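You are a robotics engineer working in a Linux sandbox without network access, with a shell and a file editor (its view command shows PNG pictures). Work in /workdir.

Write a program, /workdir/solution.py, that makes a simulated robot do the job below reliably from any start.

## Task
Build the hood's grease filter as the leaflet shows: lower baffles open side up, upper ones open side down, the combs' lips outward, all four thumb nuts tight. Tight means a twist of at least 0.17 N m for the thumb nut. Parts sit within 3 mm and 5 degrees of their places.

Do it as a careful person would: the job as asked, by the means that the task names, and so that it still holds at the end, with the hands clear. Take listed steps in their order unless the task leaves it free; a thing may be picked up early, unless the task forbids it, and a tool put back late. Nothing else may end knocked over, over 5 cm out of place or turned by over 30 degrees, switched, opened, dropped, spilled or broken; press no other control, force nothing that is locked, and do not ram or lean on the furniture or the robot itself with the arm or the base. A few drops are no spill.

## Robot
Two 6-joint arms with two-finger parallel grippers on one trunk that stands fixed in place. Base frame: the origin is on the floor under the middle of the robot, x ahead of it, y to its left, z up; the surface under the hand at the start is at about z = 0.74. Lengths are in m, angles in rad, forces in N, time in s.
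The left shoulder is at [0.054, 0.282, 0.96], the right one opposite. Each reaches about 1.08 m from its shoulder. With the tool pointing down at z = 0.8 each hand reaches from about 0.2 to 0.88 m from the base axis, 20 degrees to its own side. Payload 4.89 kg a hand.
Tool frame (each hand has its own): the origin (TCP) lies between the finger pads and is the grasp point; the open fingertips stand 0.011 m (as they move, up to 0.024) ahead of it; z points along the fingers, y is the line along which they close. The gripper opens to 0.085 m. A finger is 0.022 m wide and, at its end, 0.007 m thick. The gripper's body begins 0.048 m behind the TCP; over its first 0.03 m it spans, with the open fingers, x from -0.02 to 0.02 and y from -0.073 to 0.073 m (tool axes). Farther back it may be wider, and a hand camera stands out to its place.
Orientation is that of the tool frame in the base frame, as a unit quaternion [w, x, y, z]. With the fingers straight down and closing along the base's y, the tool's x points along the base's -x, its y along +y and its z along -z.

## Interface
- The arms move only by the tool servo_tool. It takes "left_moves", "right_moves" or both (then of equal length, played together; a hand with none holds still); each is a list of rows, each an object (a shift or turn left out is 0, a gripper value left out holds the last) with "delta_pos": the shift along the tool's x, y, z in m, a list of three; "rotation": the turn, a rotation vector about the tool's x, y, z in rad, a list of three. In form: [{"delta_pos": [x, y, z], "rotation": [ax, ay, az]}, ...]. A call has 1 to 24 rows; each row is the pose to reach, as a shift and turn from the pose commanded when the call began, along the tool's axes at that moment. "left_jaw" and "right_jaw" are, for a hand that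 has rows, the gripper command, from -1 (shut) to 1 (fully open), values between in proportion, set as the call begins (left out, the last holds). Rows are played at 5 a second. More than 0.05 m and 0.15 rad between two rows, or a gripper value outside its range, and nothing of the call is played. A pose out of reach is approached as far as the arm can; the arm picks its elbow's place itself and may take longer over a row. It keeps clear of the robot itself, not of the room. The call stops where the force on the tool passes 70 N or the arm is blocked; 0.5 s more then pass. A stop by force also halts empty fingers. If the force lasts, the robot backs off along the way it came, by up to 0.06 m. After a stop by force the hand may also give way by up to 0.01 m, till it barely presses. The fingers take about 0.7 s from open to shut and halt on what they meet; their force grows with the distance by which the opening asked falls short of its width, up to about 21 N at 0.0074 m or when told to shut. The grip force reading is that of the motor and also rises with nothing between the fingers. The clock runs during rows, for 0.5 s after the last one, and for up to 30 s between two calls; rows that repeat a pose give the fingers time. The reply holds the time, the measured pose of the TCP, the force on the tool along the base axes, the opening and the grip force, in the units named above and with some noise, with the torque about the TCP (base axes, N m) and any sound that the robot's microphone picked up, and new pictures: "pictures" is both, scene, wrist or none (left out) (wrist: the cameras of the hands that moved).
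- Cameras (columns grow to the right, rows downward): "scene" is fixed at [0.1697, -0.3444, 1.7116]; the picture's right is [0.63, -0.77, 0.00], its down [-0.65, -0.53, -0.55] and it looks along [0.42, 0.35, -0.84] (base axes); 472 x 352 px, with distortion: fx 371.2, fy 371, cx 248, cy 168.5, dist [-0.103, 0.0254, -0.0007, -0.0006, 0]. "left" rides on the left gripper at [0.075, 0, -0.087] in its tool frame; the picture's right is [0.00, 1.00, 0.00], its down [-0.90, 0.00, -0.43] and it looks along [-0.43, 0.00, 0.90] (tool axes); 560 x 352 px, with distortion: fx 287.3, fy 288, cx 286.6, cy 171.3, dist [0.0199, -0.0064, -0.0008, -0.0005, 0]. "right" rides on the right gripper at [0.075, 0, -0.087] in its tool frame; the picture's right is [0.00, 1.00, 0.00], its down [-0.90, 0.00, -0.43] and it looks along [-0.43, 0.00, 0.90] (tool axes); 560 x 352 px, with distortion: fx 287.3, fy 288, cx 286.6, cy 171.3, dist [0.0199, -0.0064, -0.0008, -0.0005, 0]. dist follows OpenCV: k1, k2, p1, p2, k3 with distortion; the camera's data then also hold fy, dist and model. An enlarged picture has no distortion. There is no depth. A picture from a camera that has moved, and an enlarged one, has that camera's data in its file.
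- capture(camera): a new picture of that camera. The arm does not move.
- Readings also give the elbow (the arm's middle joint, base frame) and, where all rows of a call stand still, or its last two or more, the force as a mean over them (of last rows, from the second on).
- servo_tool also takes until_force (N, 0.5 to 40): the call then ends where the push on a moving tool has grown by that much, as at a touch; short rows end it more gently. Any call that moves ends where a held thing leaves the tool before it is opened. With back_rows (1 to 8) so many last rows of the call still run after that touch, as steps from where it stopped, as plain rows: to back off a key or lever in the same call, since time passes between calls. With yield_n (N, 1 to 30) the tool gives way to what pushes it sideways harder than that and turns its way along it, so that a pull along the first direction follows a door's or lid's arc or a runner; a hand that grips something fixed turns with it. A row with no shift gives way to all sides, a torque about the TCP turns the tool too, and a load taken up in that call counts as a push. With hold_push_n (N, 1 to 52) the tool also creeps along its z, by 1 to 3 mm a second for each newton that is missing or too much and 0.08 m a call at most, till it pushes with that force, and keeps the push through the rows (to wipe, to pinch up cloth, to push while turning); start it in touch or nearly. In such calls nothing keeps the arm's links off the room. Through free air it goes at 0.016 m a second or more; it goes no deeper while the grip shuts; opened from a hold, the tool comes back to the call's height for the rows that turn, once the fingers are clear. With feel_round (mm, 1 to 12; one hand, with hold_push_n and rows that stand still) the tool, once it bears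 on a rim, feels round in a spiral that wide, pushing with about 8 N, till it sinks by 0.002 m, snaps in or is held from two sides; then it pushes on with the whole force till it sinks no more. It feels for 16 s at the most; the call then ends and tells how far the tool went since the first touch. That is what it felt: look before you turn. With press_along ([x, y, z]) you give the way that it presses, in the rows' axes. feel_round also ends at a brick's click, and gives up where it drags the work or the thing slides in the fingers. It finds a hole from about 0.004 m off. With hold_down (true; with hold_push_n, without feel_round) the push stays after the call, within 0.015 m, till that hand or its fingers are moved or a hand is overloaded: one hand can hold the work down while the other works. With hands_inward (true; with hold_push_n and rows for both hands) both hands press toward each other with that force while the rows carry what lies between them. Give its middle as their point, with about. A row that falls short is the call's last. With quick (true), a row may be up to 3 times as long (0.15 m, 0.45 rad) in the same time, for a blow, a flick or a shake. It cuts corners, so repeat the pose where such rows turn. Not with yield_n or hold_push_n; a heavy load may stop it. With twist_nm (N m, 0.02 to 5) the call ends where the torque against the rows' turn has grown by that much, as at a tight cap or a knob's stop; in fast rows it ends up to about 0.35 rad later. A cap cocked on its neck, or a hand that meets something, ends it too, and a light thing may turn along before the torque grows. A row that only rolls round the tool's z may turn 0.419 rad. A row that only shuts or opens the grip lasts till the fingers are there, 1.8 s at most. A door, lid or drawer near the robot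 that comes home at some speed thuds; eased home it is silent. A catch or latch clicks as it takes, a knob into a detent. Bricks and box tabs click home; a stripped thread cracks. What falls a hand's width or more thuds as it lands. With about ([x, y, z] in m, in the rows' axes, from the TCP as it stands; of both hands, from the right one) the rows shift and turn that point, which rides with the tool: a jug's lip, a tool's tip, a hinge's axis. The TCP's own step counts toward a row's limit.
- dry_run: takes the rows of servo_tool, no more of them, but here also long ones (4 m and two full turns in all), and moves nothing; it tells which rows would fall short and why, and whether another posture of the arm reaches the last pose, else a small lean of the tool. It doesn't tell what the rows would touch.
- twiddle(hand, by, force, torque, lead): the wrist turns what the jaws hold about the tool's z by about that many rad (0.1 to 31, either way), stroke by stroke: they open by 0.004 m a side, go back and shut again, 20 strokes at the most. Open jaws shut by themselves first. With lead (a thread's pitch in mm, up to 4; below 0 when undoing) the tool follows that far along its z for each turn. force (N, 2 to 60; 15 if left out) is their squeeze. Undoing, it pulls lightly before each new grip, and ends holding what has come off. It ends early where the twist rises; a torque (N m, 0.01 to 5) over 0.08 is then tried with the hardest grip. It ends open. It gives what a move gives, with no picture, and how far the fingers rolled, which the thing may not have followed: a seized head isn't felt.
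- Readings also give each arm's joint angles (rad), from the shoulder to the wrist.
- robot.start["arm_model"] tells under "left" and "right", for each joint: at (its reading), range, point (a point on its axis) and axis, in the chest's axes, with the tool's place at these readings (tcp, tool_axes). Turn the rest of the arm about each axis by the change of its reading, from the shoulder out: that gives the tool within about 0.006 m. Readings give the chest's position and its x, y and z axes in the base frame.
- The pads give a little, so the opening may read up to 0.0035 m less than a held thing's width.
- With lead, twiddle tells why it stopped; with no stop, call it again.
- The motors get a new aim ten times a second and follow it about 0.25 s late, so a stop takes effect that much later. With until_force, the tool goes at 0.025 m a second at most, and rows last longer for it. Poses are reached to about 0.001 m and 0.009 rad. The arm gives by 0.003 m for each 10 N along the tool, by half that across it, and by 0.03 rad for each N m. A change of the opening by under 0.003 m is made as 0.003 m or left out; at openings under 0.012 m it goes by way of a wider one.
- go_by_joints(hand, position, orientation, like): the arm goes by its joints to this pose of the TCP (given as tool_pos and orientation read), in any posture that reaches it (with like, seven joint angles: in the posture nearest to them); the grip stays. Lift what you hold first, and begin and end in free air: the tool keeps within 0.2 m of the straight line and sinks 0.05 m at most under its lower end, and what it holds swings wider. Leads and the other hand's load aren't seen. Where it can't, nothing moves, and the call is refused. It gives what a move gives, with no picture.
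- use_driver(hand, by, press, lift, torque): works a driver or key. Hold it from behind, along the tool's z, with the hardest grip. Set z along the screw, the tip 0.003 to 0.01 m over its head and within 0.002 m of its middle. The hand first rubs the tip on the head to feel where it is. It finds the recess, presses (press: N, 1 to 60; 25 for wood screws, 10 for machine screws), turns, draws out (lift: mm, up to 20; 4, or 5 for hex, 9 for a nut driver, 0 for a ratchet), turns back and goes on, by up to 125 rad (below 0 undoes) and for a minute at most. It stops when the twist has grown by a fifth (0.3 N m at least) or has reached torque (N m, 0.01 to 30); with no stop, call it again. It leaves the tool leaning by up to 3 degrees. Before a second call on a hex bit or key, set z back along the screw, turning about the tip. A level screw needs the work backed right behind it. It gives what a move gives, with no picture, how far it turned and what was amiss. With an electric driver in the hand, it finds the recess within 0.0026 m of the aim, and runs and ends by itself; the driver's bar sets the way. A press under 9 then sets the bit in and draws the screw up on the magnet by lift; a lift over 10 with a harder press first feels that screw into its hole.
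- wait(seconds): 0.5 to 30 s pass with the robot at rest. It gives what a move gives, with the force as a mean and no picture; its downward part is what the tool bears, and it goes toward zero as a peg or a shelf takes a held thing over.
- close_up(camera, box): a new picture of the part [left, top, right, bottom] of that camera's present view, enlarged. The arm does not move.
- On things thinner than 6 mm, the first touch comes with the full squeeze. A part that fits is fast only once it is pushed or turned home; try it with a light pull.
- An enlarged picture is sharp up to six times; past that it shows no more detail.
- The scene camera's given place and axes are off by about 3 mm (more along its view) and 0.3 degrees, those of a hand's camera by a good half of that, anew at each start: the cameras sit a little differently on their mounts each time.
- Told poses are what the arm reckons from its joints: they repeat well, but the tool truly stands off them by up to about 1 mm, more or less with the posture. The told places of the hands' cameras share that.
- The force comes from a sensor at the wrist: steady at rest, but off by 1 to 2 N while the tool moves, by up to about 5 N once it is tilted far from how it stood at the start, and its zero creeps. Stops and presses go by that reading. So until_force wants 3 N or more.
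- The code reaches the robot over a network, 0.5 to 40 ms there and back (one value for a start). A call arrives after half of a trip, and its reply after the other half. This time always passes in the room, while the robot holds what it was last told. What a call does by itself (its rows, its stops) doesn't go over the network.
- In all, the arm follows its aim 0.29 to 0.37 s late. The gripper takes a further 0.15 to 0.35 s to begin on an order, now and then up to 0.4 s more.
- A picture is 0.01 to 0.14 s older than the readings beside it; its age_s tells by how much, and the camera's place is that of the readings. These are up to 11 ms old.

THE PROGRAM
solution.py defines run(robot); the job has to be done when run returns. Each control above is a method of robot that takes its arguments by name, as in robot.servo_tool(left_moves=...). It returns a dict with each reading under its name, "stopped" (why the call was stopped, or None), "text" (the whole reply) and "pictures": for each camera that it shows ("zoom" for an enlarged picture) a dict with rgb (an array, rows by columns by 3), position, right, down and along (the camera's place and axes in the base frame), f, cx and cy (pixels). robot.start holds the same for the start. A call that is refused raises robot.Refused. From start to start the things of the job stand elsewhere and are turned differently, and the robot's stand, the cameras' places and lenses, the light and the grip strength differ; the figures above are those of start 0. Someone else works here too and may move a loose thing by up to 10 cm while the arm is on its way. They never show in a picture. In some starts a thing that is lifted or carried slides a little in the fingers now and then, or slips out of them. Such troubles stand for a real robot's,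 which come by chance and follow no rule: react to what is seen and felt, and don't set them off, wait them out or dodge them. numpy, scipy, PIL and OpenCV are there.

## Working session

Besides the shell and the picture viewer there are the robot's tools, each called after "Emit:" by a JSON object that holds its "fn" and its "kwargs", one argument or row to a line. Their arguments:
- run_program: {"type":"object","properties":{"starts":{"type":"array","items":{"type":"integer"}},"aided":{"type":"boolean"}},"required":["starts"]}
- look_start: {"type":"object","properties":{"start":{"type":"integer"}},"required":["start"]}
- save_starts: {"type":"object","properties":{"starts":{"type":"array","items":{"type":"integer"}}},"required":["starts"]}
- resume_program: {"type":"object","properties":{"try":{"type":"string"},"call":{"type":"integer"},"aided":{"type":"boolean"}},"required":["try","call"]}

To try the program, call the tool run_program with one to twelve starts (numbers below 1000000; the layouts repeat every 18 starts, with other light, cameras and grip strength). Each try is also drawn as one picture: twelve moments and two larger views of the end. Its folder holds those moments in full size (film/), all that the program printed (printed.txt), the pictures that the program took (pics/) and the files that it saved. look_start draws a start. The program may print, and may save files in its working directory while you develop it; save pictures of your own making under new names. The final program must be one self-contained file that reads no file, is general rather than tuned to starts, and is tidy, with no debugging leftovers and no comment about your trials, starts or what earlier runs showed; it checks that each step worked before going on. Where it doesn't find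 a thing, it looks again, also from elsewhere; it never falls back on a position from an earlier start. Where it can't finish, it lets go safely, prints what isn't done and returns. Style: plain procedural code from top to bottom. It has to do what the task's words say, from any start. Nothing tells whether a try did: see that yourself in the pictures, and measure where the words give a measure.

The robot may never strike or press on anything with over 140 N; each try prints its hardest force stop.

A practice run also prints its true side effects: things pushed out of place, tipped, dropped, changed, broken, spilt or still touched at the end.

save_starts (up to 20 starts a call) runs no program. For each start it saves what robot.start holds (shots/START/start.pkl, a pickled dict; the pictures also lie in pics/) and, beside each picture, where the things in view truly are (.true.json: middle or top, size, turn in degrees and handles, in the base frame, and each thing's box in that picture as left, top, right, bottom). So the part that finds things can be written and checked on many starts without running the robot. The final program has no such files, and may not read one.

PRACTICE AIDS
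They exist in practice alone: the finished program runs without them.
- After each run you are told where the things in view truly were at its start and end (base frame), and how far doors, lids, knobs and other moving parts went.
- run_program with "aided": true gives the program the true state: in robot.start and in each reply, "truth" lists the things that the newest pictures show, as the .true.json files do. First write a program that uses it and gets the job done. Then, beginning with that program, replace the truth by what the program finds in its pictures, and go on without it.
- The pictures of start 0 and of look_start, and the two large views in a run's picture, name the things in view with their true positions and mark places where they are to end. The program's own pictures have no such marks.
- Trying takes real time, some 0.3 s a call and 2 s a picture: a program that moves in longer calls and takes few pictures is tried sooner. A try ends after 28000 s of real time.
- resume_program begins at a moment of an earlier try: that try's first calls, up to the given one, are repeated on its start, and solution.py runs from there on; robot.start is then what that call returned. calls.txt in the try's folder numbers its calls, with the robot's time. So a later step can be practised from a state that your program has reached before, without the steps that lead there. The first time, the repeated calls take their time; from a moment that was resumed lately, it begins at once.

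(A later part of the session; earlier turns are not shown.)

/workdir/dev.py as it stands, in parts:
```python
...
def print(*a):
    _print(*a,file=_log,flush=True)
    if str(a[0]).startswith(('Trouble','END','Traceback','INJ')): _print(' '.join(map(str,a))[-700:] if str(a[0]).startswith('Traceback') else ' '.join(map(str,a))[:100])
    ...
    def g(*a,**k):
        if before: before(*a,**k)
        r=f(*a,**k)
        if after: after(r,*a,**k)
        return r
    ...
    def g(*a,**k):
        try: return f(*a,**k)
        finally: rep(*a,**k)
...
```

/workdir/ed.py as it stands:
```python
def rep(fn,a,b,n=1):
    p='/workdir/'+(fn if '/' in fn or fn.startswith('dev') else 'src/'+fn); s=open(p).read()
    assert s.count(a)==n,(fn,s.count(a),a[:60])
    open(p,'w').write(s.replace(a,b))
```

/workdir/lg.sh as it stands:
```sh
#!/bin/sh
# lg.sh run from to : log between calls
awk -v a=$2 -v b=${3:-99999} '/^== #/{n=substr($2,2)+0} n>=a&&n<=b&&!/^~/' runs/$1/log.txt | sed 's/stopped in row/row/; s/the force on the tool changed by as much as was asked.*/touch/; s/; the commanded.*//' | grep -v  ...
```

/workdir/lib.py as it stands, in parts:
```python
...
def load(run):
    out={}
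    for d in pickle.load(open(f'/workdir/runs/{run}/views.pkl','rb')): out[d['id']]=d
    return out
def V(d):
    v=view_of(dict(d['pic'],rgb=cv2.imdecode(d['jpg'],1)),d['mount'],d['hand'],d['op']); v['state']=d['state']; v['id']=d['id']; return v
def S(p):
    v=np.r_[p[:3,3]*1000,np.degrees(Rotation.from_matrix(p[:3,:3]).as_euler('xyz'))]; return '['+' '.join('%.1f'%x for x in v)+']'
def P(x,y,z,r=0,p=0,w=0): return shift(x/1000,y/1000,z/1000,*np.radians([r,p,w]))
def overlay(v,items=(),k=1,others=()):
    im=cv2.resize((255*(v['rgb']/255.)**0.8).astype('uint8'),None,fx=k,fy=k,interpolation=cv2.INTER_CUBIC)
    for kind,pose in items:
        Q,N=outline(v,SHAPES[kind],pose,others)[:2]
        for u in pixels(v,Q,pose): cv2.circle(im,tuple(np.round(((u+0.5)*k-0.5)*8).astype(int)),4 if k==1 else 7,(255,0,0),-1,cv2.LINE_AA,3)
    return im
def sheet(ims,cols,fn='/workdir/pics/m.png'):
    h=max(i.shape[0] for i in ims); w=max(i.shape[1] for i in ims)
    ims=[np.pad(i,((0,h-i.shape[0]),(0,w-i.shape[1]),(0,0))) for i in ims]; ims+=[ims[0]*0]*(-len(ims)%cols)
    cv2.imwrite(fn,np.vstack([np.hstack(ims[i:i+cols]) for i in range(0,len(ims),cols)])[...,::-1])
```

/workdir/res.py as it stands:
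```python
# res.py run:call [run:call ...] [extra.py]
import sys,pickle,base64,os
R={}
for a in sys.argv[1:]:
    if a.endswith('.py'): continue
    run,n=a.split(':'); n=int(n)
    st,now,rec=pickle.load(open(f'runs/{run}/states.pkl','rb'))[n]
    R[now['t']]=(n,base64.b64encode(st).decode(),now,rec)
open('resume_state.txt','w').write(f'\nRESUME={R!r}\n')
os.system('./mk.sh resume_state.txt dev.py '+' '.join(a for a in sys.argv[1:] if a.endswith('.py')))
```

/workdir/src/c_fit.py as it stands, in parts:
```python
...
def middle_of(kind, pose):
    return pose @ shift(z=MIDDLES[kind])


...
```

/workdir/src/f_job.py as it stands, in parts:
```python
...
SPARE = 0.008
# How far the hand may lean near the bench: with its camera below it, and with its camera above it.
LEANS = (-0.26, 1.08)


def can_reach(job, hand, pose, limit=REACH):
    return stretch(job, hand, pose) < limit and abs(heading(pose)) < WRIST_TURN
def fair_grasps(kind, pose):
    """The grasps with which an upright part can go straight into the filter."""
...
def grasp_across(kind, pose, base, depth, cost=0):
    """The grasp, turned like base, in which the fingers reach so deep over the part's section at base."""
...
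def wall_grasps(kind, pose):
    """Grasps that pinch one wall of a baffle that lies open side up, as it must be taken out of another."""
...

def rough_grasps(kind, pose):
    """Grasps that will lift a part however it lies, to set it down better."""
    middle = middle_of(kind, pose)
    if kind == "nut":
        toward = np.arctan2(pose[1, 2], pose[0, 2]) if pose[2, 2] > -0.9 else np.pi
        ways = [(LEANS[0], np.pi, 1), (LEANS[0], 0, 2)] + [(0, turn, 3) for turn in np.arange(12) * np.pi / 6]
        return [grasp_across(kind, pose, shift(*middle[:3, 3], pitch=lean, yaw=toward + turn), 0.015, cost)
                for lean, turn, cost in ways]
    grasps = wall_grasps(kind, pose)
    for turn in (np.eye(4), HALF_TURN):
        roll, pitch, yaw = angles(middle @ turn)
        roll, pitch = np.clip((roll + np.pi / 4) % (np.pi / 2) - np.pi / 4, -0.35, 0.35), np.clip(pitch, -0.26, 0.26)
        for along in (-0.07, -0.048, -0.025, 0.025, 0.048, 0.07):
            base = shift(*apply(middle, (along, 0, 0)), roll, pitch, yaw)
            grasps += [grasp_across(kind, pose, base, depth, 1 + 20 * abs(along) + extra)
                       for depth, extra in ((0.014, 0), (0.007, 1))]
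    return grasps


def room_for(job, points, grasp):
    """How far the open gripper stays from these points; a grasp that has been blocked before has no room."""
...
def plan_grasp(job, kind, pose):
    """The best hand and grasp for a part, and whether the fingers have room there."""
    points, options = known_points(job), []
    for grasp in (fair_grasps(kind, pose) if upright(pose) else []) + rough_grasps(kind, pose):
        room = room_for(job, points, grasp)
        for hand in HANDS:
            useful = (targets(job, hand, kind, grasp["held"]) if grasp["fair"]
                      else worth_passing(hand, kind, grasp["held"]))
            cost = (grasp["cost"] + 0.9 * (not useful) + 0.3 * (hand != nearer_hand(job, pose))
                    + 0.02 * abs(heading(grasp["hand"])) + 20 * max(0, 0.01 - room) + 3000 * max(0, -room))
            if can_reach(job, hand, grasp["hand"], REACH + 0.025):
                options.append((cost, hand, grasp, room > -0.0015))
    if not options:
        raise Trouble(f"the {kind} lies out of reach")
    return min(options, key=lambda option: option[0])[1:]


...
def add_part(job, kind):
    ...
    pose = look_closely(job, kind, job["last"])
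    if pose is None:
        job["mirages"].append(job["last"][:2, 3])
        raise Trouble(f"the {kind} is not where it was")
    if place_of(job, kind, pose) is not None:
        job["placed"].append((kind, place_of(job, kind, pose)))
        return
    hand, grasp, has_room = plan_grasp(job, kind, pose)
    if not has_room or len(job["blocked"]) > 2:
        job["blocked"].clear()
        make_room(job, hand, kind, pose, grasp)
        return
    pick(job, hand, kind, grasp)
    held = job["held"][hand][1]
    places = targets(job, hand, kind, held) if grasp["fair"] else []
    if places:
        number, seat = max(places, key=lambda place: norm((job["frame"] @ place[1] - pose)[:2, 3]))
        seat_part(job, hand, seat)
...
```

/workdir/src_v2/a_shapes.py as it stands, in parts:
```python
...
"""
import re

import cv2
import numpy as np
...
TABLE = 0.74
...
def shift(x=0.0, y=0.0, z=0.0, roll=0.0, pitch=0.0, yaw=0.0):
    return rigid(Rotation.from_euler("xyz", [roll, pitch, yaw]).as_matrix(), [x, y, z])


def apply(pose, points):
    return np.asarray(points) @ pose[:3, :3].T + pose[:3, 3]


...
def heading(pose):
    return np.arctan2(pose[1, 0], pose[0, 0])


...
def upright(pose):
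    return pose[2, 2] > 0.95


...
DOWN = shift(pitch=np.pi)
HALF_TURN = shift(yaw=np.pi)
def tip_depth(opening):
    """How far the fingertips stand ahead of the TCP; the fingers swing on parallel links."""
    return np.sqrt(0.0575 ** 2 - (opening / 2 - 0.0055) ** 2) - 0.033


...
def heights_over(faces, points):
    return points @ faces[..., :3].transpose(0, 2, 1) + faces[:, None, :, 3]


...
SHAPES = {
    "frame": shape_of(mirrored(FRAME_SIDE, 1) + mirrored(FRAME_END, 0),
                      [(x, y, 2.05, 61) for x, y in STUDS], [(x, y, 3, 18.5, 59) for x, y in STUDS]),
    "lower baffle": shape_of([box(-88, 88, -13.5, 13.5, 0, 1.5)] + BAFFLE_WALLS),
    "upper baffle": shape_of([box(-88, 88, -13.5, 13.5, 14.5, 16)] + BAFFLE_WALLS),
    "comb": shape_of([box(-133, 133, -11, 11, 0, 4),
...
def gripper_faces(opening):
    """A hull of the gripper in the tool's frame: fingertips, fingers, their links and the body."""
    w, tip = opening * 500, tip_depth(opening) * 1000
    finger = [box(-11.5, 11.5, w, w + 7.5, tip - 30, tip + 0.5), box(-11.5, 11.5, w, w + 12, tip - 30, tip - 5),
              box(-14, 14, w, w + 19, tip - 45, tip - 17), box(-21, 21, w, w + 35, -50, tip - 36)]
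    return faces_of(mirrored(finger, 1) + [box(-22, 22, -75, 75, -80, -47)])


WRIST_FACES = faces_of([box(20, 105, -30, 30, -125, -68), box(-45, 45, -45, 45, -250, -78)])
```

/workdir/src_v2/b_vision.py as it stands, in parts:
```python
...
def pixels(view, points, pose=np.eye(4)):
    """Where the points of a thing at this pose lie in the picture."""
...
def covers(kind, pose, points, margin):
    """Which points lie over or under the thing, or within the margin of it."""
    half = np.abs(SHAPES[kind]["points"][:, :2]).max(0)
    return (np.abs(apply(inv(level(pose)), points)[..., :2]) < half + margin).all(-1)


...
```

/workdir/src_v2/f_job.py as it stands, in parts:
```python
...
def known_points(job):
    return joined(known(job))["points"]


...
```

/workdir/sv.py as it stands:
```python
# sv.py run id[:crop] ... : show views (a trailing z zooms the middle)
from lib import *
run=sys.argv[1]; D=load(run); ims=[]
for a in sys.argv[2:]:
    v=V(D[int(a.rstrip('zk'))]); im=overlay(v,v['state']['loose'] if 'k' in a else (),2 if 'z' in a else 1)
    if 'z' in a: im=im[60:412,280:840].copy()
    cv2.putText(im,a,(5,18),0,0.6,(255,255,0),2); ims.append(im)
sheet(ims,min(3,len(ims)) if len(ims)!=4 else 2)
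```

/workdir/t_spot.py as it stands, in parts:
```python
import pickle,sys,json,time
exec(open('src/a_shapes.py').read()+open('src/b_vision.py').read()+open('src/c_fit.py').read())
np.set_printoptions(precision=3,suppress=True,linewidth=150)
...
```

View /workdir/pics/m5.png

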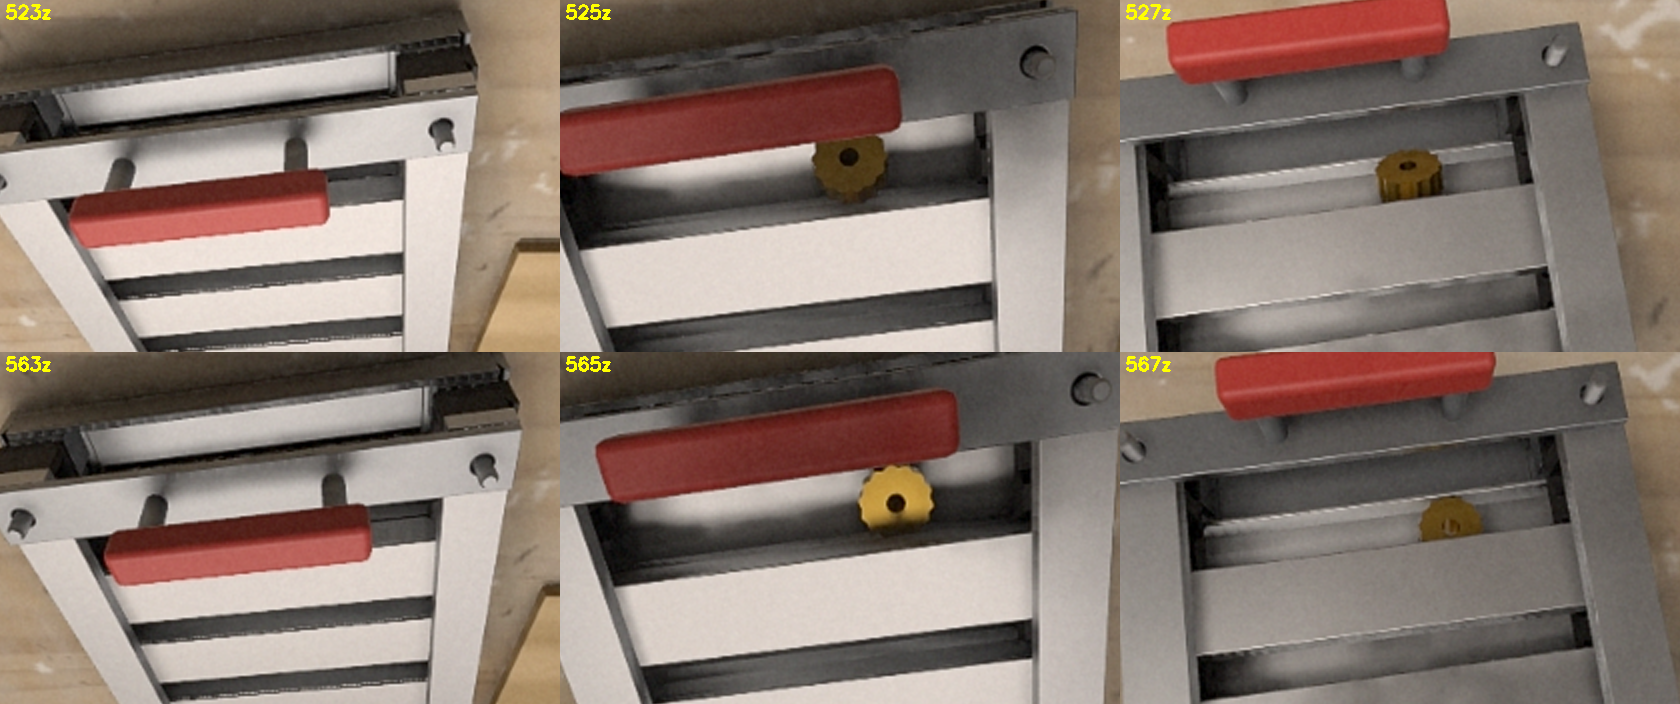

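```bash
cd /workdir; for r in runs/0{1[0-9],2[0-9]}_*; do [ -f $r/log.txt ] && grep -H -A12 "nut slipped" $r/log.txt | grep -E "slipped|close nut|plan" | cut -c1-150 | head -8; done; echo; grep -h "INJ drop nut" runs/026*/log.txt; for r in runs/0{1[0-9],2[0-9]}_*; do [ -f $r/log.txt ] && grep -c "^== .* nut [0-9]" $r/log.txt; done | paste -sd+ | bc
```

```text
runs/026_start10/log.txt:Trouble: the nut slipped out of the right hand
runs/026_start10/log.txt:Trouble: the nut slipped out of the right hand
runs/026_start10/log.txt-  #684 close nut [702.3 -13.0 750.2 -1.9 -1.8 0.0] 0.66 share 0.83 credit 1.50 
runs/026_start10/log.txt-  plan right fair [702.3 -13.0 781.9 0.0 0.0 -17.2] w 24.0 room 20.8
runs/026_start2/log.txt:Trouble: the nut slipped out of the left hand
runs/026_start2/log.txt:Trouble: the nut slipped out of the left hand

INJ drop nut #603 [-23.4 34.0 104.2 2.7 2.4 -82.6]
INJ drop nut #654 [120.3 -79.4 81.0 -2.2 -3.1 -90.6]
INJ drop nut #805 [-77.9 -30.1 81.0 -8.0 5.6 -89.8]
INJ drop nut #938 [-57.9 57.0 81.3 5.3 2.2 -90.1]
INJ drop nut #691 [-75.9 -31.3 104.6 5.5 1.1 -97.3]
INJ drop nut #819 [2.4 32.6 81.0 4.8 -2.5 -90.0]
INJ drop nut #560 [103.7 -51.3 104.4 -3.5 -4.5 97.6]
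INJ drop nut #661 [99.9 -56.8 104.8 -4.6 -2.1 39.3]
INJ drop nut #727 [60.4 59.0 81.4 -0.4 5.2 -90.1]
INJ drop nut #674 [-78.7 1.8 80.9 4.1 3.2 -0.2]
INJ drop nut #515 [135.5 -35.3 103.4 3.7 -2.5 149.7]
INJ drop nut #609 [29.8 -40.9 105.7 -6.1 -2.5 97.3]
INJ drop nut #756 [-77.5 -2.3 80.6 -3.7 2.2 -0.1]
INJ drop nut #1002 [23.6 39.6 81.0 -0.3 -1.9 0.2]
INJ drop nut #694 [-77.7 2.7 81.3 4.3 1.0 -0.3]
INJ drop nut #499 [-124.2 76.1 80.8 -2.8 3.3 -0.1]
INJ drop nut #695 [5.5 -75.9 105.8 -2.1 0.5 1.6]bash: bc: command not found
```

```bash
cd /workdir; cat > t_deep.py <<'E'
from lib import *
cases=[('026_start5',527,P(453.4,187.0,757.0,-5.6,41.1,-179.8)),('026_start0',625,P(628.8,38.2,754.5,-3.8,33.2,-134.6)),('026_start16',722,P(572.7,47.2,750.4,-3.5,49.9,-90.3)),('026_start0',641,P(620.7,37.7,743.5,-0.7,-1.5,0.0))]
ims=[]
for run,i,pose in cases:
    D=load(run); v=V(D[i]); job=v['state']; F=job['frame']
    print(run,'in frame',S(inv(F)@pose),'mid',S(inv(F)@middle_of('nut',pose)),'axis',(inv(F)@pose)[:3,2])
    pts=apply(inv(F)@pose,SHAPES['nut']['points']); print('  z range',pts[:,2].min()*1000,pts[:,2].max()*1000,' x',pts[:,0].min()*1000,pts[:,0].max()*1000)
    ids=sorted(D); k=ids.index(i)
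    for j in ids[k-1:k+1]:
        v=V(D[j]); im=overlay(v,[('nut',pose)],4); c=(pixels(v,middle_of('nut',pose)[:3,3])*4).astype(int)
        ims.append(im[max(0,c[1]-170):c[1]+170,max(0,c[0]-200):c[0]+200])
sheet(ims,4)
E
python3 t_deep.py
```

```text
026_start5 in frame [-88.6 25.2 16.6 -5.6 41.1 172.3] mid [-95.5 25.1 24.4 -5.6 41.1 172.3] axis [-0.66 -0.01  0.75]
  z range 11.926958879637084 36.386618277192845  x -108.05160573820457 -83.01273189136707
026_start0 in frame [-91.0 31.7 13.5 -3.8 33.2 135.3] mid [-95.6 35.3 22.3 -3.8 33.2 135.3] axis [-0.44  0.34  0.83]
  z range 9.671966976375009 33.39908635709828  x -108.65987024771552 -82.55383861570672
026_start16 in frame [86.1 -33.1 10.1 -3.5 49.9 -4.0] mid [94.1 -33.0 16.9 -3.5 49.9 -4.0] axis [0.77 0.01 0.64]
  z range 4.28625736372764 29.49746343490441  x 81.57008920421 105.9366385138743
026_start0 in frame [-91.5 39.8 2.5 -0.7 -1.5 -90.1] mid [-91.4 40.1 13.0 -0.7 -1.5 -90.1] axis [0.01 0.03 1.  ]
  z range 2.319708038033638 18.857199250633304  x -103.30015994665402 -79.48165277686583
```

View /workdir/pics/m.png

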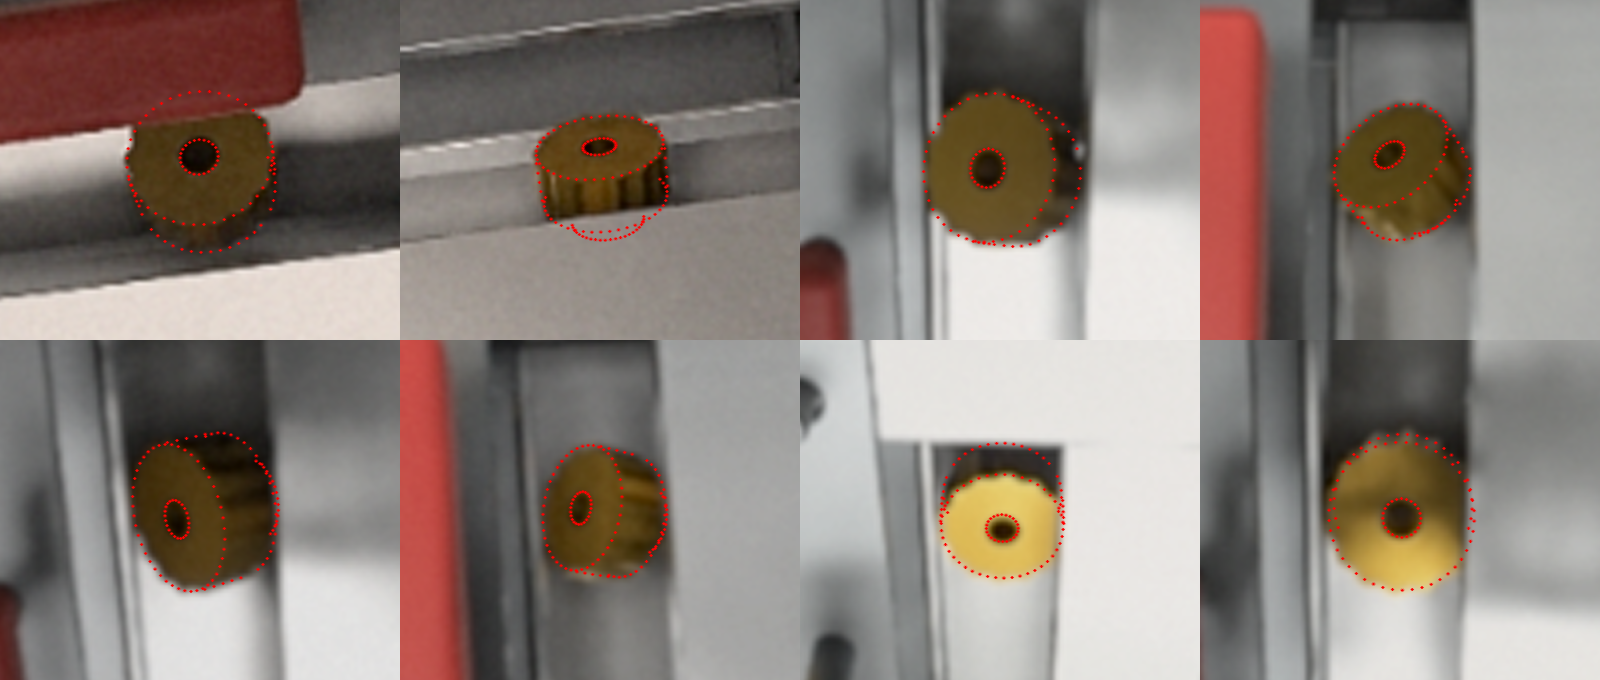

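```bash
cd /workdir; cp -r src src_v3; cat > e.py <<'E'
from ed import rep
rep('f_job.py','''def rough_grasps(kind, pose):
    """Grasps that will lift a part however it lies, to set it down better."""
    middle = middle_of(kind, pose)
    if kind == "nut":
        toward = np.arctan2(pose[1, 2], pose[0, 2]) if pose[2, 2] > -0.9 else np.pi
        ways = [(LEANS[0], np.pi, 1), (LEANS[0], 0, 2)] + [(0, turn, 3) for turn in np.arange(12) * np.pi / 6]
        return [grasp_across(kind, pose, shift(*middle[:3, 3], pitch=lean, yaw=toward + turn), 0.015, cost)
                for lean, turn, cost in ways]
    grasps = wall_grasps(kind, pose)
''','''def nut_grasps(job, pose):
    """Grasps for a fallen nut: leaning so that it can be stood up, or else so as to reach into the filter's slots."""
    middle = shift(*middle_of("nut", pose)[:3, 3])
    toward = np.arctan2(pose[1, 2], pose[0, 2]) if pose[2, 2] > -0.9 else np.pi
    grasps = [grasp_across("nut", pose, middle @ shift(pitch=LEANS[0], yaw=toward + turn), 0.015, cost)
              for turn, cost in ((np.pi, 1), (0, 2))]
    for yaw in heading(job["frame"]) + np.arange(12) * np.pi / 6:
        for lean, aside, depth in product((-0.06, 0, 0.06), (-0.002, 0, 0.002), (0.015, 0.011)):
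            base = middle @ shift(pitch=lean, yaw=yaw) @ shift(aside)
            grasps.append(grasp_across("nut", pose, base, depth, 6 - 200 * depth + 100 * abs(aside)))
    return grasps


def rough_grasps(kind, pose):
    """Grasps that will lift a long part however it lies, to set it down better."""
    middle, grasps = middle_of(kind, pose), wall_grasps(kind, pose)
''')
rep('f_job.py','''    for grasp in (fair_grasps(kind, pose) if upright(pose) else []) + rough_grasps(kind, pose):
''','''    grasps = nut_grasps(job, pose) if kind == "nut" else rough_grasps(kind, pose)
    for grasp in (fair_grasps(kind, pose) if upright(pose) else []) + grasps:
''')
rep('f_job.py','''    if not has_room or len(job["blocked"]) > 2:
''','''    might_sink = kind == "nut" and covers("frame", job["frame"], pose[:3, 3], 0)
    if (not has_room or len(job["blocked"]) > 2) and not might_sink:
''')
rep('a_shapes.py','import re\n','import re\nfrom itertools import product\n')
E
python3 e.py; cat > t_deep2.py <<'E'
from lib import *
cases=[('026_start5',527,P(453.4,187.0,757.0,-5.6,41.1,-179.8)),('026_start0',625,P(628.8,38.2,754.5,-3.8,33.2,-134.6)),('026_start16',722,P(572.7,47.2,750.4,-3.5,49.9,-90.3)),('026_start0',641,P(620.7,37.7,743.5,-0.7,-1.5,0.0))]
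for run,i,pose in cases:
    job=load(run)[i]['state']; F=job['frame']; job['blocked']=[]
    for k in range(4):
        t=time.time(); hand,g,ok=plan_grasp(job,'nut',pose); r=room_for(job,known_points(job),g)
        tip=inv(F)@g['hand']@shift(z=-tip_depth(g['width']))
        print(run,hand,'tip',S(tip),'w %.1f room %.1f cost %.1f'%(g['width']*1000,r*1000,g['cost']),'%.1fs'%(time.time()-t))
        job['blocked'].append(g['hand'])
E
python3 t_deep2.py
```

```text
026_start5 left tip [-97.7 25.1 21.8 0.0 3.4 0.0] w 23.8 room -0.7 cost 3.2 3.7s
026_start5 left tip [-97.5 25.1 25.8 0.0 3.4 0.0] w 23.7 room -0.7 cost 4.0 3.3s
026_start5 left tip [-95.3 25.1 21.1 -0.0 -3.4 0.0] w 23.8 room -5.0 cost 3.0 3.2s
026_start5 left tip [-95.3 25.1 21.1 -0.0 -3.4 0.0] w 23.8 room -5.0 cost 3.0 3.1s
026_start0 left tip [-95.8 35.3 18.7 0.0 -3.4 180.0] w 26.0 room -4.3 cost 3.0 3.5s
026_start0 left tip [-95.6 35.3 22.7 0.0 -3.4 180.0] w 26.0 room -4.3 cost 3.8 3.2s
026_start0 left tip [-95.8 35.3 18.7 0.0 -3.4 180.0] w 26.0 room -5.0 cost 3.0 3.1s
026_start0 left tip [-95.8 35.3 18.7 0.0 -3.4 180.0] w 26.0 room -5.0 cost 3.0 3.0s
026_start16 left tip [94.0 -33.0 18.7 -0.0 -3.4 0.0] w 23.7 room -3.4 cost 3.8 3.5s
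026_start16 left tip [96.2 -33.1 14.8 -0.0 -3.4 0.0] w 23.8 room -4.0 cost 3.2 3.3s
026_start16 left tip [94.2 -33.1 14.7 -0.0 -3.4 0.0] w 23.8 room -5.0 cost 3.0 3.1s
026_start16 left tip [94.2 -33.1 14.7 -0.0 -3.4 0.0] w 23.8 room -5.0 cost 3.0 3.1s
026_start0 left tip [-91.5 39.8 10.0 0.0 0.0 -176.0] w 24.0 room -8.2 cost 0.0 3.8s
026_start0 left tip [-91.5 39.8 10.0 0.0 0.0 -176.0] w 24.0 room -5.0 cost 0.0 3.6s
026_start0 left tip [-91.5 39.8 10.0 0.0 0.0 -176.0] w 24.0 room -5.0 cost 0.0 3.5s
026_start0 left tip [-91.5 39.8 10.0 0.0 0.0 -176.0] w 24.0 room -5.0 cost 0.0 3.6s
```

```bash
cd /workdir; cat > e.py <<'E'
from ed import rep
rep('f_job.py','''    """Grasps for a fallen nut: leaning so that it can be stood up, or else so as to reach into the filter's slots."""
    middle = shift(*middle_of("nut", pose)[:3, 3])
    toward = np.arctan2(pose[1, 2], pose[0, 2]) if pose[2, 2] > -0.9 else np.pi
    grasps = [grasp_across("nut", pose, middle @ shift(pitch=LEANS[0], yaw=toward + turn), 0.015, cost)
              for turn, cost in ((np.pi, 1), (0, 2))]
    for yaw in heading(job["frame"]) + np.arange(12) * np.pi / 6:
        for lean, aside, depth in product((-0.06, 0, 0.06), (-0.002, 0, 0.002), (0.015, 0.011)):
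            base = middle @ shift(pitch=lean, yaw=yaw) @ shift(aside)
            grasps.append(grasp_across("nut", pose, base, depth, 6 - 200 * depth + 100 * abs(aside)))
    return grasps
''','''    """Grasps for a fallen nut, at best leaning so that it can be stood up. In a slot only one way fits."""
    middle = middle_of("nut", pose)[:3, 3]
    x, y, z = apply(inv(job["frame"]), middle)
    if abs(abs(x) - SLOT) < 0.01 and abs(y) < 0.067 and z < 0.035:
        base = job["frame"] @ shift(np.sign(x) * SLOT, y, z, pitch=-np.sign(x) * 0.05)
        depth = apply(pose, SHAPES["nut"]["points"])[:, 2].max() - TABLE - SLOT_FLOOR
        return [grasp_across("nut", pose, base @ turn, depth) for turn in (np.eye(4), HALF_TURN)]
    toward = np.arctan2(pose[1, 2], pose[0, 2]) if pose[2, 2] > -0.9 else np.pi
    ways = [(LEANS[0], np.pi, 1), (LEANS[0], 0, 2)] + [(0, turn, 3) for turn in np.arange(12) * np.pi / 6]
    return [grasp_across("nut", pose, shift(*middle, pitch=lean, yaw=toward + turn), 0.015, cost)
            for lean, turn, cost in ways]
''')
rep('f_job.py','''LEANS = (-0.26, 1.08)
''','''LEANS = (-0.26, 1.08)
# The middle of the slots between the handles and the upper baffles, and how low the fingertips can go in them.
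SLOT, SLOT_FLOOR = 0.0975, 0.019
''')
rep('a_shapes.py','import re\nfrom itertools import product\n','import re\n')
E
python3 e.py; python3 t_deep2.py | awk 'NR%4==1'; python3 res.py 026_start5:521 026_start0:619 026_start16:716
```

```text
026_start5 left tip [-97.8 25.1 18.9 0.0 2.9 -0.0] w 23.8 room -1.2 cost 0.0 0.1s
026_start0 left tip [-97.7 35.3 18.4 0.0 -2.9 180.0] w 26.0 room -4.3 cost 0.0 0.1s
026_start16 left tip [97.4 -33.0 19.1 0.0 -2.9 -0.0] w 23.7 room -5.9 cost 0.0 0.1s
026_start0 left tip [-91.5 39.8 10.0 0.0 0.0 -176.0] w 24.0 room -8.2 cost 0.0 0.2s
1547 solution.py
```

```bash
cd /workdir; cat > t_deep3.py <<'E'
from lib import *
run,i,pose=('026_start16',722,P(572.7,47.2,750.4,-3.5,49.9,-90.3))
job=load(run)[i]['state']; F=job['frame']; job['blocked']=[]
print([(k,S(inv(F)@p)) for k,p in job['loose']],job['placed'][-3:])
for g in nut_grasps(job,pose):
    pts=known_points(job)
    faces = np.vstack([gripper_faces(g["width"]), gripper_faces(g["width"] + SPARE), WRIST_FACES])
    h=heights_over(faces, apply(inv(g["hand"] @ DOWN), pts)).max(2)
    for f in range(len(faces)):
        if h[f].min()<0: print(f,'%.1f'%(h[f].min()*1000),apply(inv(F),pts[h[f].argmin()])*1000)
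E
python3 t_deep3.py
```

```text
[('nut', '[230.3 53.0 7.7 -0.9 -3.8 86.3]')] [('handle', 1), ('nut', 1), ('nut', 2)]
2 -1.6 [ 84.   -10.06  38.5 ]
3 -0.7 [115.  -15.8  72.5]
6 -1.6 [ 84.   -60.34  38.5 ]
7 -5.2 [110.86 -73.95  66.3 ]
11 -1.6 [ 84.   -10.06  38.5 ]
12 -0.7 [115.  -15.8  72.5]
15 -1.6 [ 84.   -60.34  38.5 ]
16 -5.9 [110.18 -77.17  66.3 ]
2 -1.6 [ 84.   -60.34  38.5 ]
3 -5.2 [110.86 -73.95  66.3 ]
6 -1.6 [ 84.   -10.06  38.5 ]
7 -0.7 [115.  -15.8  72.5]
11 -1.6 [ 84.   -60.34  38.5 ]
12 -5.9 [110.18 -77.17  66.3 ]
15 -1.6 [ 84.   -10.06  38.5 ]
16 -0.7 [115.  -15.8  72.5]
```

Emit:
{"fn": "resume_program", "kwargs": {
  "try": "026_start5",
  "call": 521
}}

```text
start 5: the program ran to its end; ended at 1941 s after 161 calls; force stops 0; side effects: none; picture: runs/027_start5/film.png
truly, at the start (base frame, m): grease filter frame middle [0.545, 0.174, 0.771], turned 8.0 degrees; baffle middle [0.496, 0.653, 0.748], turned 102.0 degrees; baffle middle [0.615, 0.506, 0.756], turned -90.0 degrees; baffle middle [0.615, 0.446, 0.756], turned -90.0 degrees; baffle middle [0.615, 0.386, 0.756], turned -90.0 degrees; baffle middle [0.615, 0.326, 0.756], turned -90.0 degrees; baffle middle [0.596, -0.12, 0.756], turned 92.0 degrees; baffle middle [0.599, -0.182, 0.756], turned 92.0 degrees; baffle middle [0.601, -0.244, 0.756], turned 92.0 degrees; baffle middle [0.604, -0.306, 0.756], turned 92.0 degrees; spacer comb middle [0.748, 0.446, 0.766], turned 90.0 degrees; clamp rail middle [0.757, 0.131, 0.76], turned -90.0 degrees; filter handle middle [0.606, -0.365, 0.767], turned 2.0 degrees; spacer comb middle [0.794, 0.452, 0.766], turned 93.0 degrees; clamp rail middle [0.813, 0.131, 0.76], turned -90.0 degrees; filter handle middle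 [0.526, -0.437, 0.767], turned 20.0 degrees
truly, at the end (base frame, m): grease filter frame middle [0.544, 0.174, 0.771], turned 8.0 degrees; baffle middle [0.635, 0.187, 0.751], turned 8.0 degrees; baffle middle [0.589, 0.181, 0.751], turned -172.0 degrees; baffle middle [0.543, 0.175, 0.751], turned -172.0 degrees; baffle middle [0.498, 0.168, 0.751], turned -172.0 degrees; baffle middle [0.452, 0.162, 0.751], turned -172.0 degrees; baffle middle [0.477, 0.165, 0.771], turned 8.0 degrees; baffle middle [0.613, 0.184, 0.771], turned 8.0 degrees; baffle middle [0.568, 0.178, 0.771], turned -172.0 degrees; baffle middle [0.521, 0.172, 0.771], turned 8.0 degrees; spacer comb middle [0.556, 0.095, 0.769], turned -172.0 degrees; clamp rail middle [0.533, 0.251, 0.784], turned 8.0 degrees; filter handle middle [0.666, 0.19, 0.806], turned -82.0 degrees; spacer comb middle [0.534, 0.253, 0.769], turned 8.0 degrees; clamp rail middle [0.556, 0.097, 0.783], turned 8.0 degrees; filter handle middle [0.423, 0.157, 0.806], turned -82.0 degrees
END calls 682 placed 19 tight 4 t 1941 real 636
```

```bash
cd /workdir; ./lg.sh 027_start5 521 575 | head -40; ls runs | tail -3; tail -3 solution.py | cut -c1-100; grep -c RESUME solution.py
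```

```text
== #521 t996  nut 15
  #527 close nut [453.1 187.2 756.7 -5.5 40.3 -179.8] 0.56 share 0.47 credit 1.02 
  plan left ROUGH [445.5 186.0 783.5 -0.0 2.9 7.9] w 23.8 room -1.2
  #530 gripped left w 24.4 F [0.1, 0.0, 1.3]
  #533 lower short 6.6 F [-1.8, -2.5, -0.1]
  aside [421.0 -109.0 740.1 -0.6 -0.1 -95.8]
== #535 t1031  nut 15
  #540 close nut [517.7 -60.6 749.3 1.6 -5.3 -0.1] 0.71 share 0.91 credit 1.62 
  plan right fair [517.7 -60.6 780.9 0.0 0.0 0.0] w 24.0 room 54.2
  #543 gripped right w 23.2 F [1.3, 0.3, 0.0]
  #545 held [-0.4 -0.0 -32.3 -0.0 -1.7 0.0] 0.71
  #549 held [-1.7 0.0 -31.3 -0.0 -1.2 -0.0] 0.76
  #549 frame [545.8 173.7 742.9 0.0 0.0 7.7] 0.59 2
  #555 lower short 8.0 F [1.1, 0.4, -0.3]
== #557 t1070  tighten 3 16
  #560 frame [544.2 174.4 741.1 0.0 0.0 7.8] 0.60 1
  #562 lower short 0.5 F [-1.2, -0.6, -0.7]
  #564 lower short 0.2 F [-0.5, 0.0, -0.6]
  #566 lower short -0.6 F [0.1, 0.1, 0.5]
   #567 t1246 STOP the twist at the wrist rose to the torque asked for 0.908
  #570 frame [543.7 174.8 740.9 0.0 0.0 7.7] 0.62 1
== #570 t1251  nut 16
  #575 close nut [630.9 -74.9 749.2 -0.2 -5.4 0.0] 0.73 share 0.86 credit 1.59 
  plan right fair [630.9 -74.9 780.8 0.0 0.0 0.0] w 24.0 room 17.6
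  #578 gripped right w 24.4 F [0.8, 0.9, -0.1]
  #580 held [-0.2 -0.0 -31.3 -0.0 -1.4 -0.0] 0.76
  #584 held [-0.8 0.0 -30.9 0.0 -1.1 -0.0] 0.75
  #584 frame [545.7 174.1 743.1 0.0 0.0 7.6] 0.55 2
  #590 lower short 8.1 F [0.8, 0.7, -0.1]
026_start5
026_start7
027_start5
        _ap(job,'end')
        _pk.dump(_L['views'],open('views.pkl','wb')); _pk.dump(_ST,open('states.pkl','wb'))
        print('END calls',_L['n'],'placed',len(job['placed']),'tight',len(job['tight']),'t %.0f'%job
3
```

Emit:
{"fn": "resume_program", "kwargs": {
  "try": "026_start0",
  "call": 619
}}

```text
start 0: the program ran to its end; ended at 2101 s after 157 calls; force stops 0; side effects: none; picture: runs/028_start0/film.png
truly, at the start (base frame, m): grease filter frame middle [0.66, 0.13, 0.771], turned -90.0 degrees; baffle middle [0.616, 0.637, 0.753], turned -131.0 degrees; baffle middle [0.654, 0.517, 0.756], turned -87.0 degrees; baffle middle [0.657, 0.457, 0.756], turned -87.0 degrees; baffle middle [0.66, 0.397, 0.756], turned -87.0 degrees; baffle middle [0.663, 0.338, 0.756], turned -87.0 degrees; baffle middle [0.665, -0.117, 0.756], turned 90.0 degrees; baffle middle [0.665, -0.179, 0.756], turned 90.0 degrees; baffle middle [0.665, -0.241, 0.756], turned 90.0 degrees; baffle middle [0.665, -0.303, 0.756], turned 90.0 degrees; spacer comb middle [0.79, 0.464, 0.766], turned 93.0 degrees; clamp rail middle [0.807, 0.131, 0.76], turned -90.0 degrees; filter handle middle [0.665, -0.362, 0.767], turned 0.0 degrees; spacer comb middle [0.851, 0.467, 0.766], turned -87.0 degrees; clamp rail middle [0.863, 0.131, 0.76], turned -90.0 degrees; filter handle middle [0.665, -0.416, 0.767], turned 0.0 degrees
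truly, at the end (base frame, m): grease filter frame middle [0.66, 0.129, 0.771], turned -90.0 degrees; baffle middle [0.66, 0.174, 0.751], turned -90.0 degrees; baffle middle [0.659, 0.128, 0.751], turned -90.0 degrees; baffle middle [0.66, 0.082, 0.751], turned -90.0 degrees; baffle middle [0.659, 0.036, 0.751], turned -90.0 degrees; baffle middle [0.659, 0.222, 0.751], turned 90.0 degrees; baffle middle [0.66, 0.199, 0.771], turned 90.0 degrees; baffle middle [0.66, 0.154, 0.771], turned 90.0 degrees; baffle middle [0.66, 0.107, 0.771], turned 90.0 degrees; baffle middle [0.66, 0.061, 0.771], turned 90.0 degrees; spacer comb middle [0.58, 0.13, 0.769], turned 90.0 degrees; clamp rail middle [0.582, 0.129, 0.784], turned 90.0 degrees; filter handle middle [0.661, 0.007, 0.806], turned 0.0 degrees; spacer comb middle [0.739, 0.13, 0.769], turned -90.0 degrees; clamp rail middle [0.738, 0.128, 0.783], turned -90.0 degrees; filter handle middle [0.66, 0.251, 0.806], turned 0.0 degrees
END calls 776 placed 19 tight 4 t 2101 real 669
```

```bash
cd /workdir; ./lg.sh 028_start0 619 640 | head -20
```

```text
== #619 t1147  nut 15
  #625 close nut [628.6 38.6 754.5 -5.3 33.6 -134.4] 0.71 share 0.69 credit 1.40 
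  plan left ROUGH [625.3 32.7 783.4 0.0 -2.9 -89.9] w 26.0 room -4.2
  #628 gripped left w 26.4 F [-0.1, -0.2, 1.4]
  #632 lower short 3.2 F [-0.5, 0.0, 2.1]
  aside [421.0 11.0 743.0 4.0 24.7 50.0]
== #634 t1187  nut 15
  #639 close nut [669.6 -54.2 749.5 0.5 -2.0 -0.0] 0.77 share 0.86 credit 1.63 
  plan right fair [669.6 -54.2 781.1 0.0 0.0 -68.8] w 24.0 room 10.9
  #642 gripped right w 23.1 F [0.8, 1.6, 0.4]
  #644 held [0.1 0.1 -30.8 -0.1 -0.1 0.0] 0.82
  #648 held [0.8 0.5 -30.7 -0.1 -0.7 0.0] 0.80
  #648 frame [660.1 130.5 742.0 0.0 0.0 90.1] 0.58 2
  #654 lower short 9.1 F [0.5, 0.5, -0.6]
```

Emit:
{"fn": "resume_program", "kwargs": {
  "try": "026_start16",
  "call": 716
}}

```text
start 16: the program ran to its end; ended at 2216 s after 122 calls; force stops 0; side effects: none; picture: runs/029_start16/film.png
truly, at the start (base frame, m): grease filter frame middle [0.601, 0.135, 0.771], turned -86.0 degrees; baffle middle [0.515, 0.599, 0.753], turned 106.0 degrees; baffle middle [0.615, 0.506, 0.756], turned -90.0 degrees; baffle middle [0.615, 0.446, 0.756], turned -90.0 degrees; baffle middle [0.615, 0.386, 0.756], turned -90.0 degrees; baffle middle [0.615, 0.326, 0.756], turned -90.0 degrees; baffle middle [0.606, -0.117, 0.756], turned 92.0 degrees; baffle middle [0.607, -0.178, 0.756], turned 92.0 degrees; baffle middle [0.609, -0.24, 0.756], turned 92.0 degrees; baffle middle [0.611, -0.302, 0.756], turned 92.0 degrees; spacer comb middle [0.744, 0.508, 0.766], turned -87.0 degrees; clamp rail middle [0.757, 0.131, 0.76], turned -90.0 degrees; filter handle middle [0.612, -0.361, 0.767], turned 2.0 degrees; spacer comb middle [0.81, 0.446, 0.766], turned -90.0 degrees; clamp rail middle [0.813, 0.131, 0.76], turned -90.0 degrees; filter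 handle middle [0.631, -0.456, 0.759], turned -177.0 degrees
truly, at the end (base frame, m): grease filter frame middle [0.601, 0.135, 0.771], turned -86.0 degrees; baffle middle [0.597, 0.18, 0.751], turned -86.0 degrees; baffle middle [0.6, 0.134, 0.751], turned -86.0 degrees; baffle middle [0.604, 0.088, 0.751], turned -86.0 degrees; baffle middle [0.606, 0.042, 0.751], turned -86.0 degrees; baffle middle [0.594, 0.227, 0.751], turned -86.0 degrees; baffle middle [0.597, 0.205, 0.771], turned 94.0 degrees; baffle middle [0.599, 0.159, 0.771], turned 94.0 degrees; baffle middle [0.602, 0.114, 0.771], turned 94.0 degrees; baffle middle [0.605, 0.068, 0.771], turned 94.0 degrees; spacer comb middle [0.68, 0.141, 0.769], turned -86.0 degrees; clamp rail middle [0.523, 0.129, 0.784], turned 93.0 degrees; filter handle middle [0.593, 0.256, 0.807], turned 4.0 degrees; spacer comb middle [0.521, 0.131, 0.769], turned 94.0 degrees; clamp rail middle [0.678, 0.14, 0.784], turned 94.0 degrees; filter handle middle [0.608, 0.013, 0.807], turned -176.0 degrees
Trouble: the nut slipped out of the left hand
END calls 838 placed 19 tight 4 t 2216 real 334
```

```bash
cd /workdir; ./lg.sh 029_start16 716 | head -70; ./lg.sh 026_start16 609 716 | grep -v "lower short" | head -5;  grep -n "credit\|lying" runs/026_start16/log.txt | awk -F: '$1>0' | tail -0
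```

```text
== #716 t1679  nut 17
  #722 close nut [572.4 47.0 749.7 27.4 41.6 -45.7] 0.62 share 0.55 credit 1.17 
  plan left ROUGH [573.6 37.1 783.5 0.0 -2.9 -86.3] w 23.7 room -5.8
  #725 gripped left w 21.5 F [0.3, 0.3, 5.1]
   #726 t1704 STOP row 6 (left hand): the held thing left the tool
Trouble: the nut slipped out of the left hand
== #726 t1704 RECOVER nut 17
  #734 frame [600.8 135.1 739.8 0.0 0.0 -86.4] 0.56 2
  stock missing {'nut': 1}
  #746 close nut [573.4 43.2 753.6 -3.5 31.1 -89.5] 0.68 share 0.72 credit 1.40 
== #746 t1746  nut 17
  #752 close nut [573.5 43.3 753.6 -2.8 31.6 -89.6] 0.65 share 0.74 credit 1.39 
  plan left ROUGH [574.1 36.8 783.6 0.0 -2.9 -86.4] w 23.9 room -6.2
  #755 gripped left w 24.6 F [0.7, -0.4, -0.3]
  #759 lower short 5.1 F [1.0, -1.1, -0.5]
  aside [421.0 11.0 742.4 -2.1 19.6 87.1]
== #761 t1794  nut 17
  #766 close nut [668.8 -90.3 747.5 2.5 -4.7 -0.1] 0.68 share 0.84 credit 1.53 
  plan right fair [668.8 -90.3 779.2 0.0 0.0 0.0] w 24.0 room 22.7
  #769 gripped right w 23.0 F [0.1, -0.1, 0.8]
  #771 held [-0.2 0.5 -31.7 -0.1 -1.2 0.0] 0.66
  #775 held [-0.4 0.6 -31.8 -0.1 -1.2 0.0] 0.69
  #775 frame [600.7 135.3 741.7 0.0 0.0 -86.2] 0.41 2
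  #777 lower short 7.3 F [0.1, -0.3, 1.6]
== #779 t1826  tighten 0 18
  #782 frame [600.8 134.7 739.9 0.0 0.0 -86.2] 0.53 1
  #784 lower short 0.0 F [0.3, -0.5, -0.7]
  #786 lower short 0.1 F [0.6, -0.6, -0.9]
   #787 t1989 STOP the twist at the wrist rose to the torque asked for 17.68
  #790 frame [600.4 135.2 739.6 0.0 0.0 -86.2] 0.52 1
  seat nut 0 [-0.0 -0.0 0.0 0.0 0.0 0.0] 0.00 False
  seat nut 0 [0.1 0.6 0.7 0.2 -0.0 0.0] 0.68 True
== #794 t1999  nut 18
  #798 close nut [422.5 9.6 739.6 1.6 -5.3 -0.1] 0.64 share 0.89 credit 1.53 
  plan left fair [422.5 9.6 771.3 0.0 0.0 0.0] w 24.0 room 51.3
  #801 gripped left w 23.0 F [1.0, 0.3, -0.7]
  #803 held [-0.3 -0.1 -32.9 0.0 -1.3 -0.0] 0.65
  #807 held [-0.4 0.0 -33.0 -0.0 -1.3 -0.0] 0.69
  #807 frame [600.6 135.5 739.6 0.0 0.0 -86.1] 0.45 2
  #813 lower short 7.9 F [0.9, -0.1, -0.5]
== #815 t2032  tighten 3 19
  #817 frame [600.5 135.3 739.7 0.0 0.0 -86.1] 0.53 1
  #819 lower short -0.3 F [1.1, -0.6, -0.7]
  #821 lower short -0.1 F [1.0, -0.3, -1.0]
  #823 lower short 0.1 F [0.4, 0.0, -1.8]
   #824 t2196 STOP the twist at the wrist rose to the torque asked for 0.489
  #827 frame [601.0 134.9 739.8 0.0 0.0 -86.3] 0.52 1
  seat nut 0 [0.9 0.6 0.5 -0.2 -0.1 0.1] 0.00 False
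  seat nut 0 [0.2 0.3 0.5 0.3 0.0 0.0] 0.67 True
  seat nut 3 [0.0 0.0 0.0 0.0 0.0 0.0] 0.00 False
  seat nut 3 [0.3 -0.1 0.5 0.3 -0.1 -0.0] 0.67 True
The filter is built and its four nuts are tight.
== #838 t2216  end 19
END calls 838 placed 19 tight 4 t 2216 real 334
== #610 t1302 RECOVER nut 16
  #619 frame [600.6 134.2 739.7 0.0 0.0 -86.1] 0.55 2
  stock missing {}
== #625 t1327  nut 16
  #630 close nut [702.7 -44.9 747.2 -3.1 -4.4 0.1] 0.66 share 0.82 credit 1.49 
```

```bash
cd /workdir; python3 sv.py 026_start16 613k 615k 617k 662z 664z 666z; python3 - <<'E'
from lib import *
D=load('026_start16'); print([i for i in D if 608<i<720])
for i in (627,662,689):
    i=min(D,key=lambda j:abs(j-i)); print(i,[(k,S(p)) for k,p in D[i]['state']['loose']], S(D[i]['state']['last']))
E
```

```text
[615, 617, 619, 621, 623, 625, 628, 630, 635, 637, 639, 650, 660, 662, 664, 666, 670, 672, 674, 676, 678, 680, 682, 684, 686, 689, 691, 693, 698, 700, 702, 705, 707, 709, 712, 714, 716, 718]
628 [('nut', '[667.3 -90.9 748.7 -1.2 -0.9 0.0]'), ('nut', '[519.0 268.1 754.2 178.8 89.0 1.2]')] [702.4 -44.3 749.6 -1.2 -5.7 0.1]
662 [('nut', '[667.3 -90.9 748.7 -1.2 -0.9 0.0]')] [519.0 268.1 754.2 178.8 89.0 1.2]
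689 [('nut', '[667.3 -90.9 748.7 -1.2 -0.9 0.0]')] [527.8 -19.3 753.0 -4.1 33.1 45.5]Traceback (most recent call last):
  File "/workdir/sv.py", line 5, in <module>
    v=V(D[int(a.rstrip('zk'))]); im=overlay(v,v['state']['loose'] if 'k' in a else (),2 if 'z' in a else 1)
        ~^^^^^^^^^^^^^^^^^^^^^
KeyError: 613
```

```bash
cd /workdir; cat > t_false.py <<'E'
from lib import *
D=load('026_start16'); ims=[]
for ids,pose in (((621,623,625,664),P(519.0,268.1,754.2,178.8,89.0,1.2)),((682,684,686,691),P(527.8,-19.3,753.0,-4.1,33.1,45.5))):
    for j in ids:
        v=V(D[j]); im=overlay(v,[('nut',pose)],3); c=(pixels(v,middle_of('nut',pose)[:3,3])*3).astype(int).clip(0,1500)
        im=im[max(0,c[1]-150):c[1]+150,max(0,c[0]-200):c[0]+200].copy(); 
        if im.size: cv2.putText(im,str(j),(5,18),0,0.6,(255,255,0),2); ims.append(im)
sheet(ims,4)
E
python3 t_false.py; awk '/^== #610/,/^== #625/' runs/026_start16/log.txt | cut -c1-130
```

```text
== #610 t1302 RECOVER nut 16
  #619 frame [600.6 134.2 739.7 0.0 0.0 -86.1] 0.55 2
~  #625 lying nut [519.0 268.1 754.2 178.8 89.0 1.2] 0.69
  stock missing {}
== #625 t1327  nut 16
```

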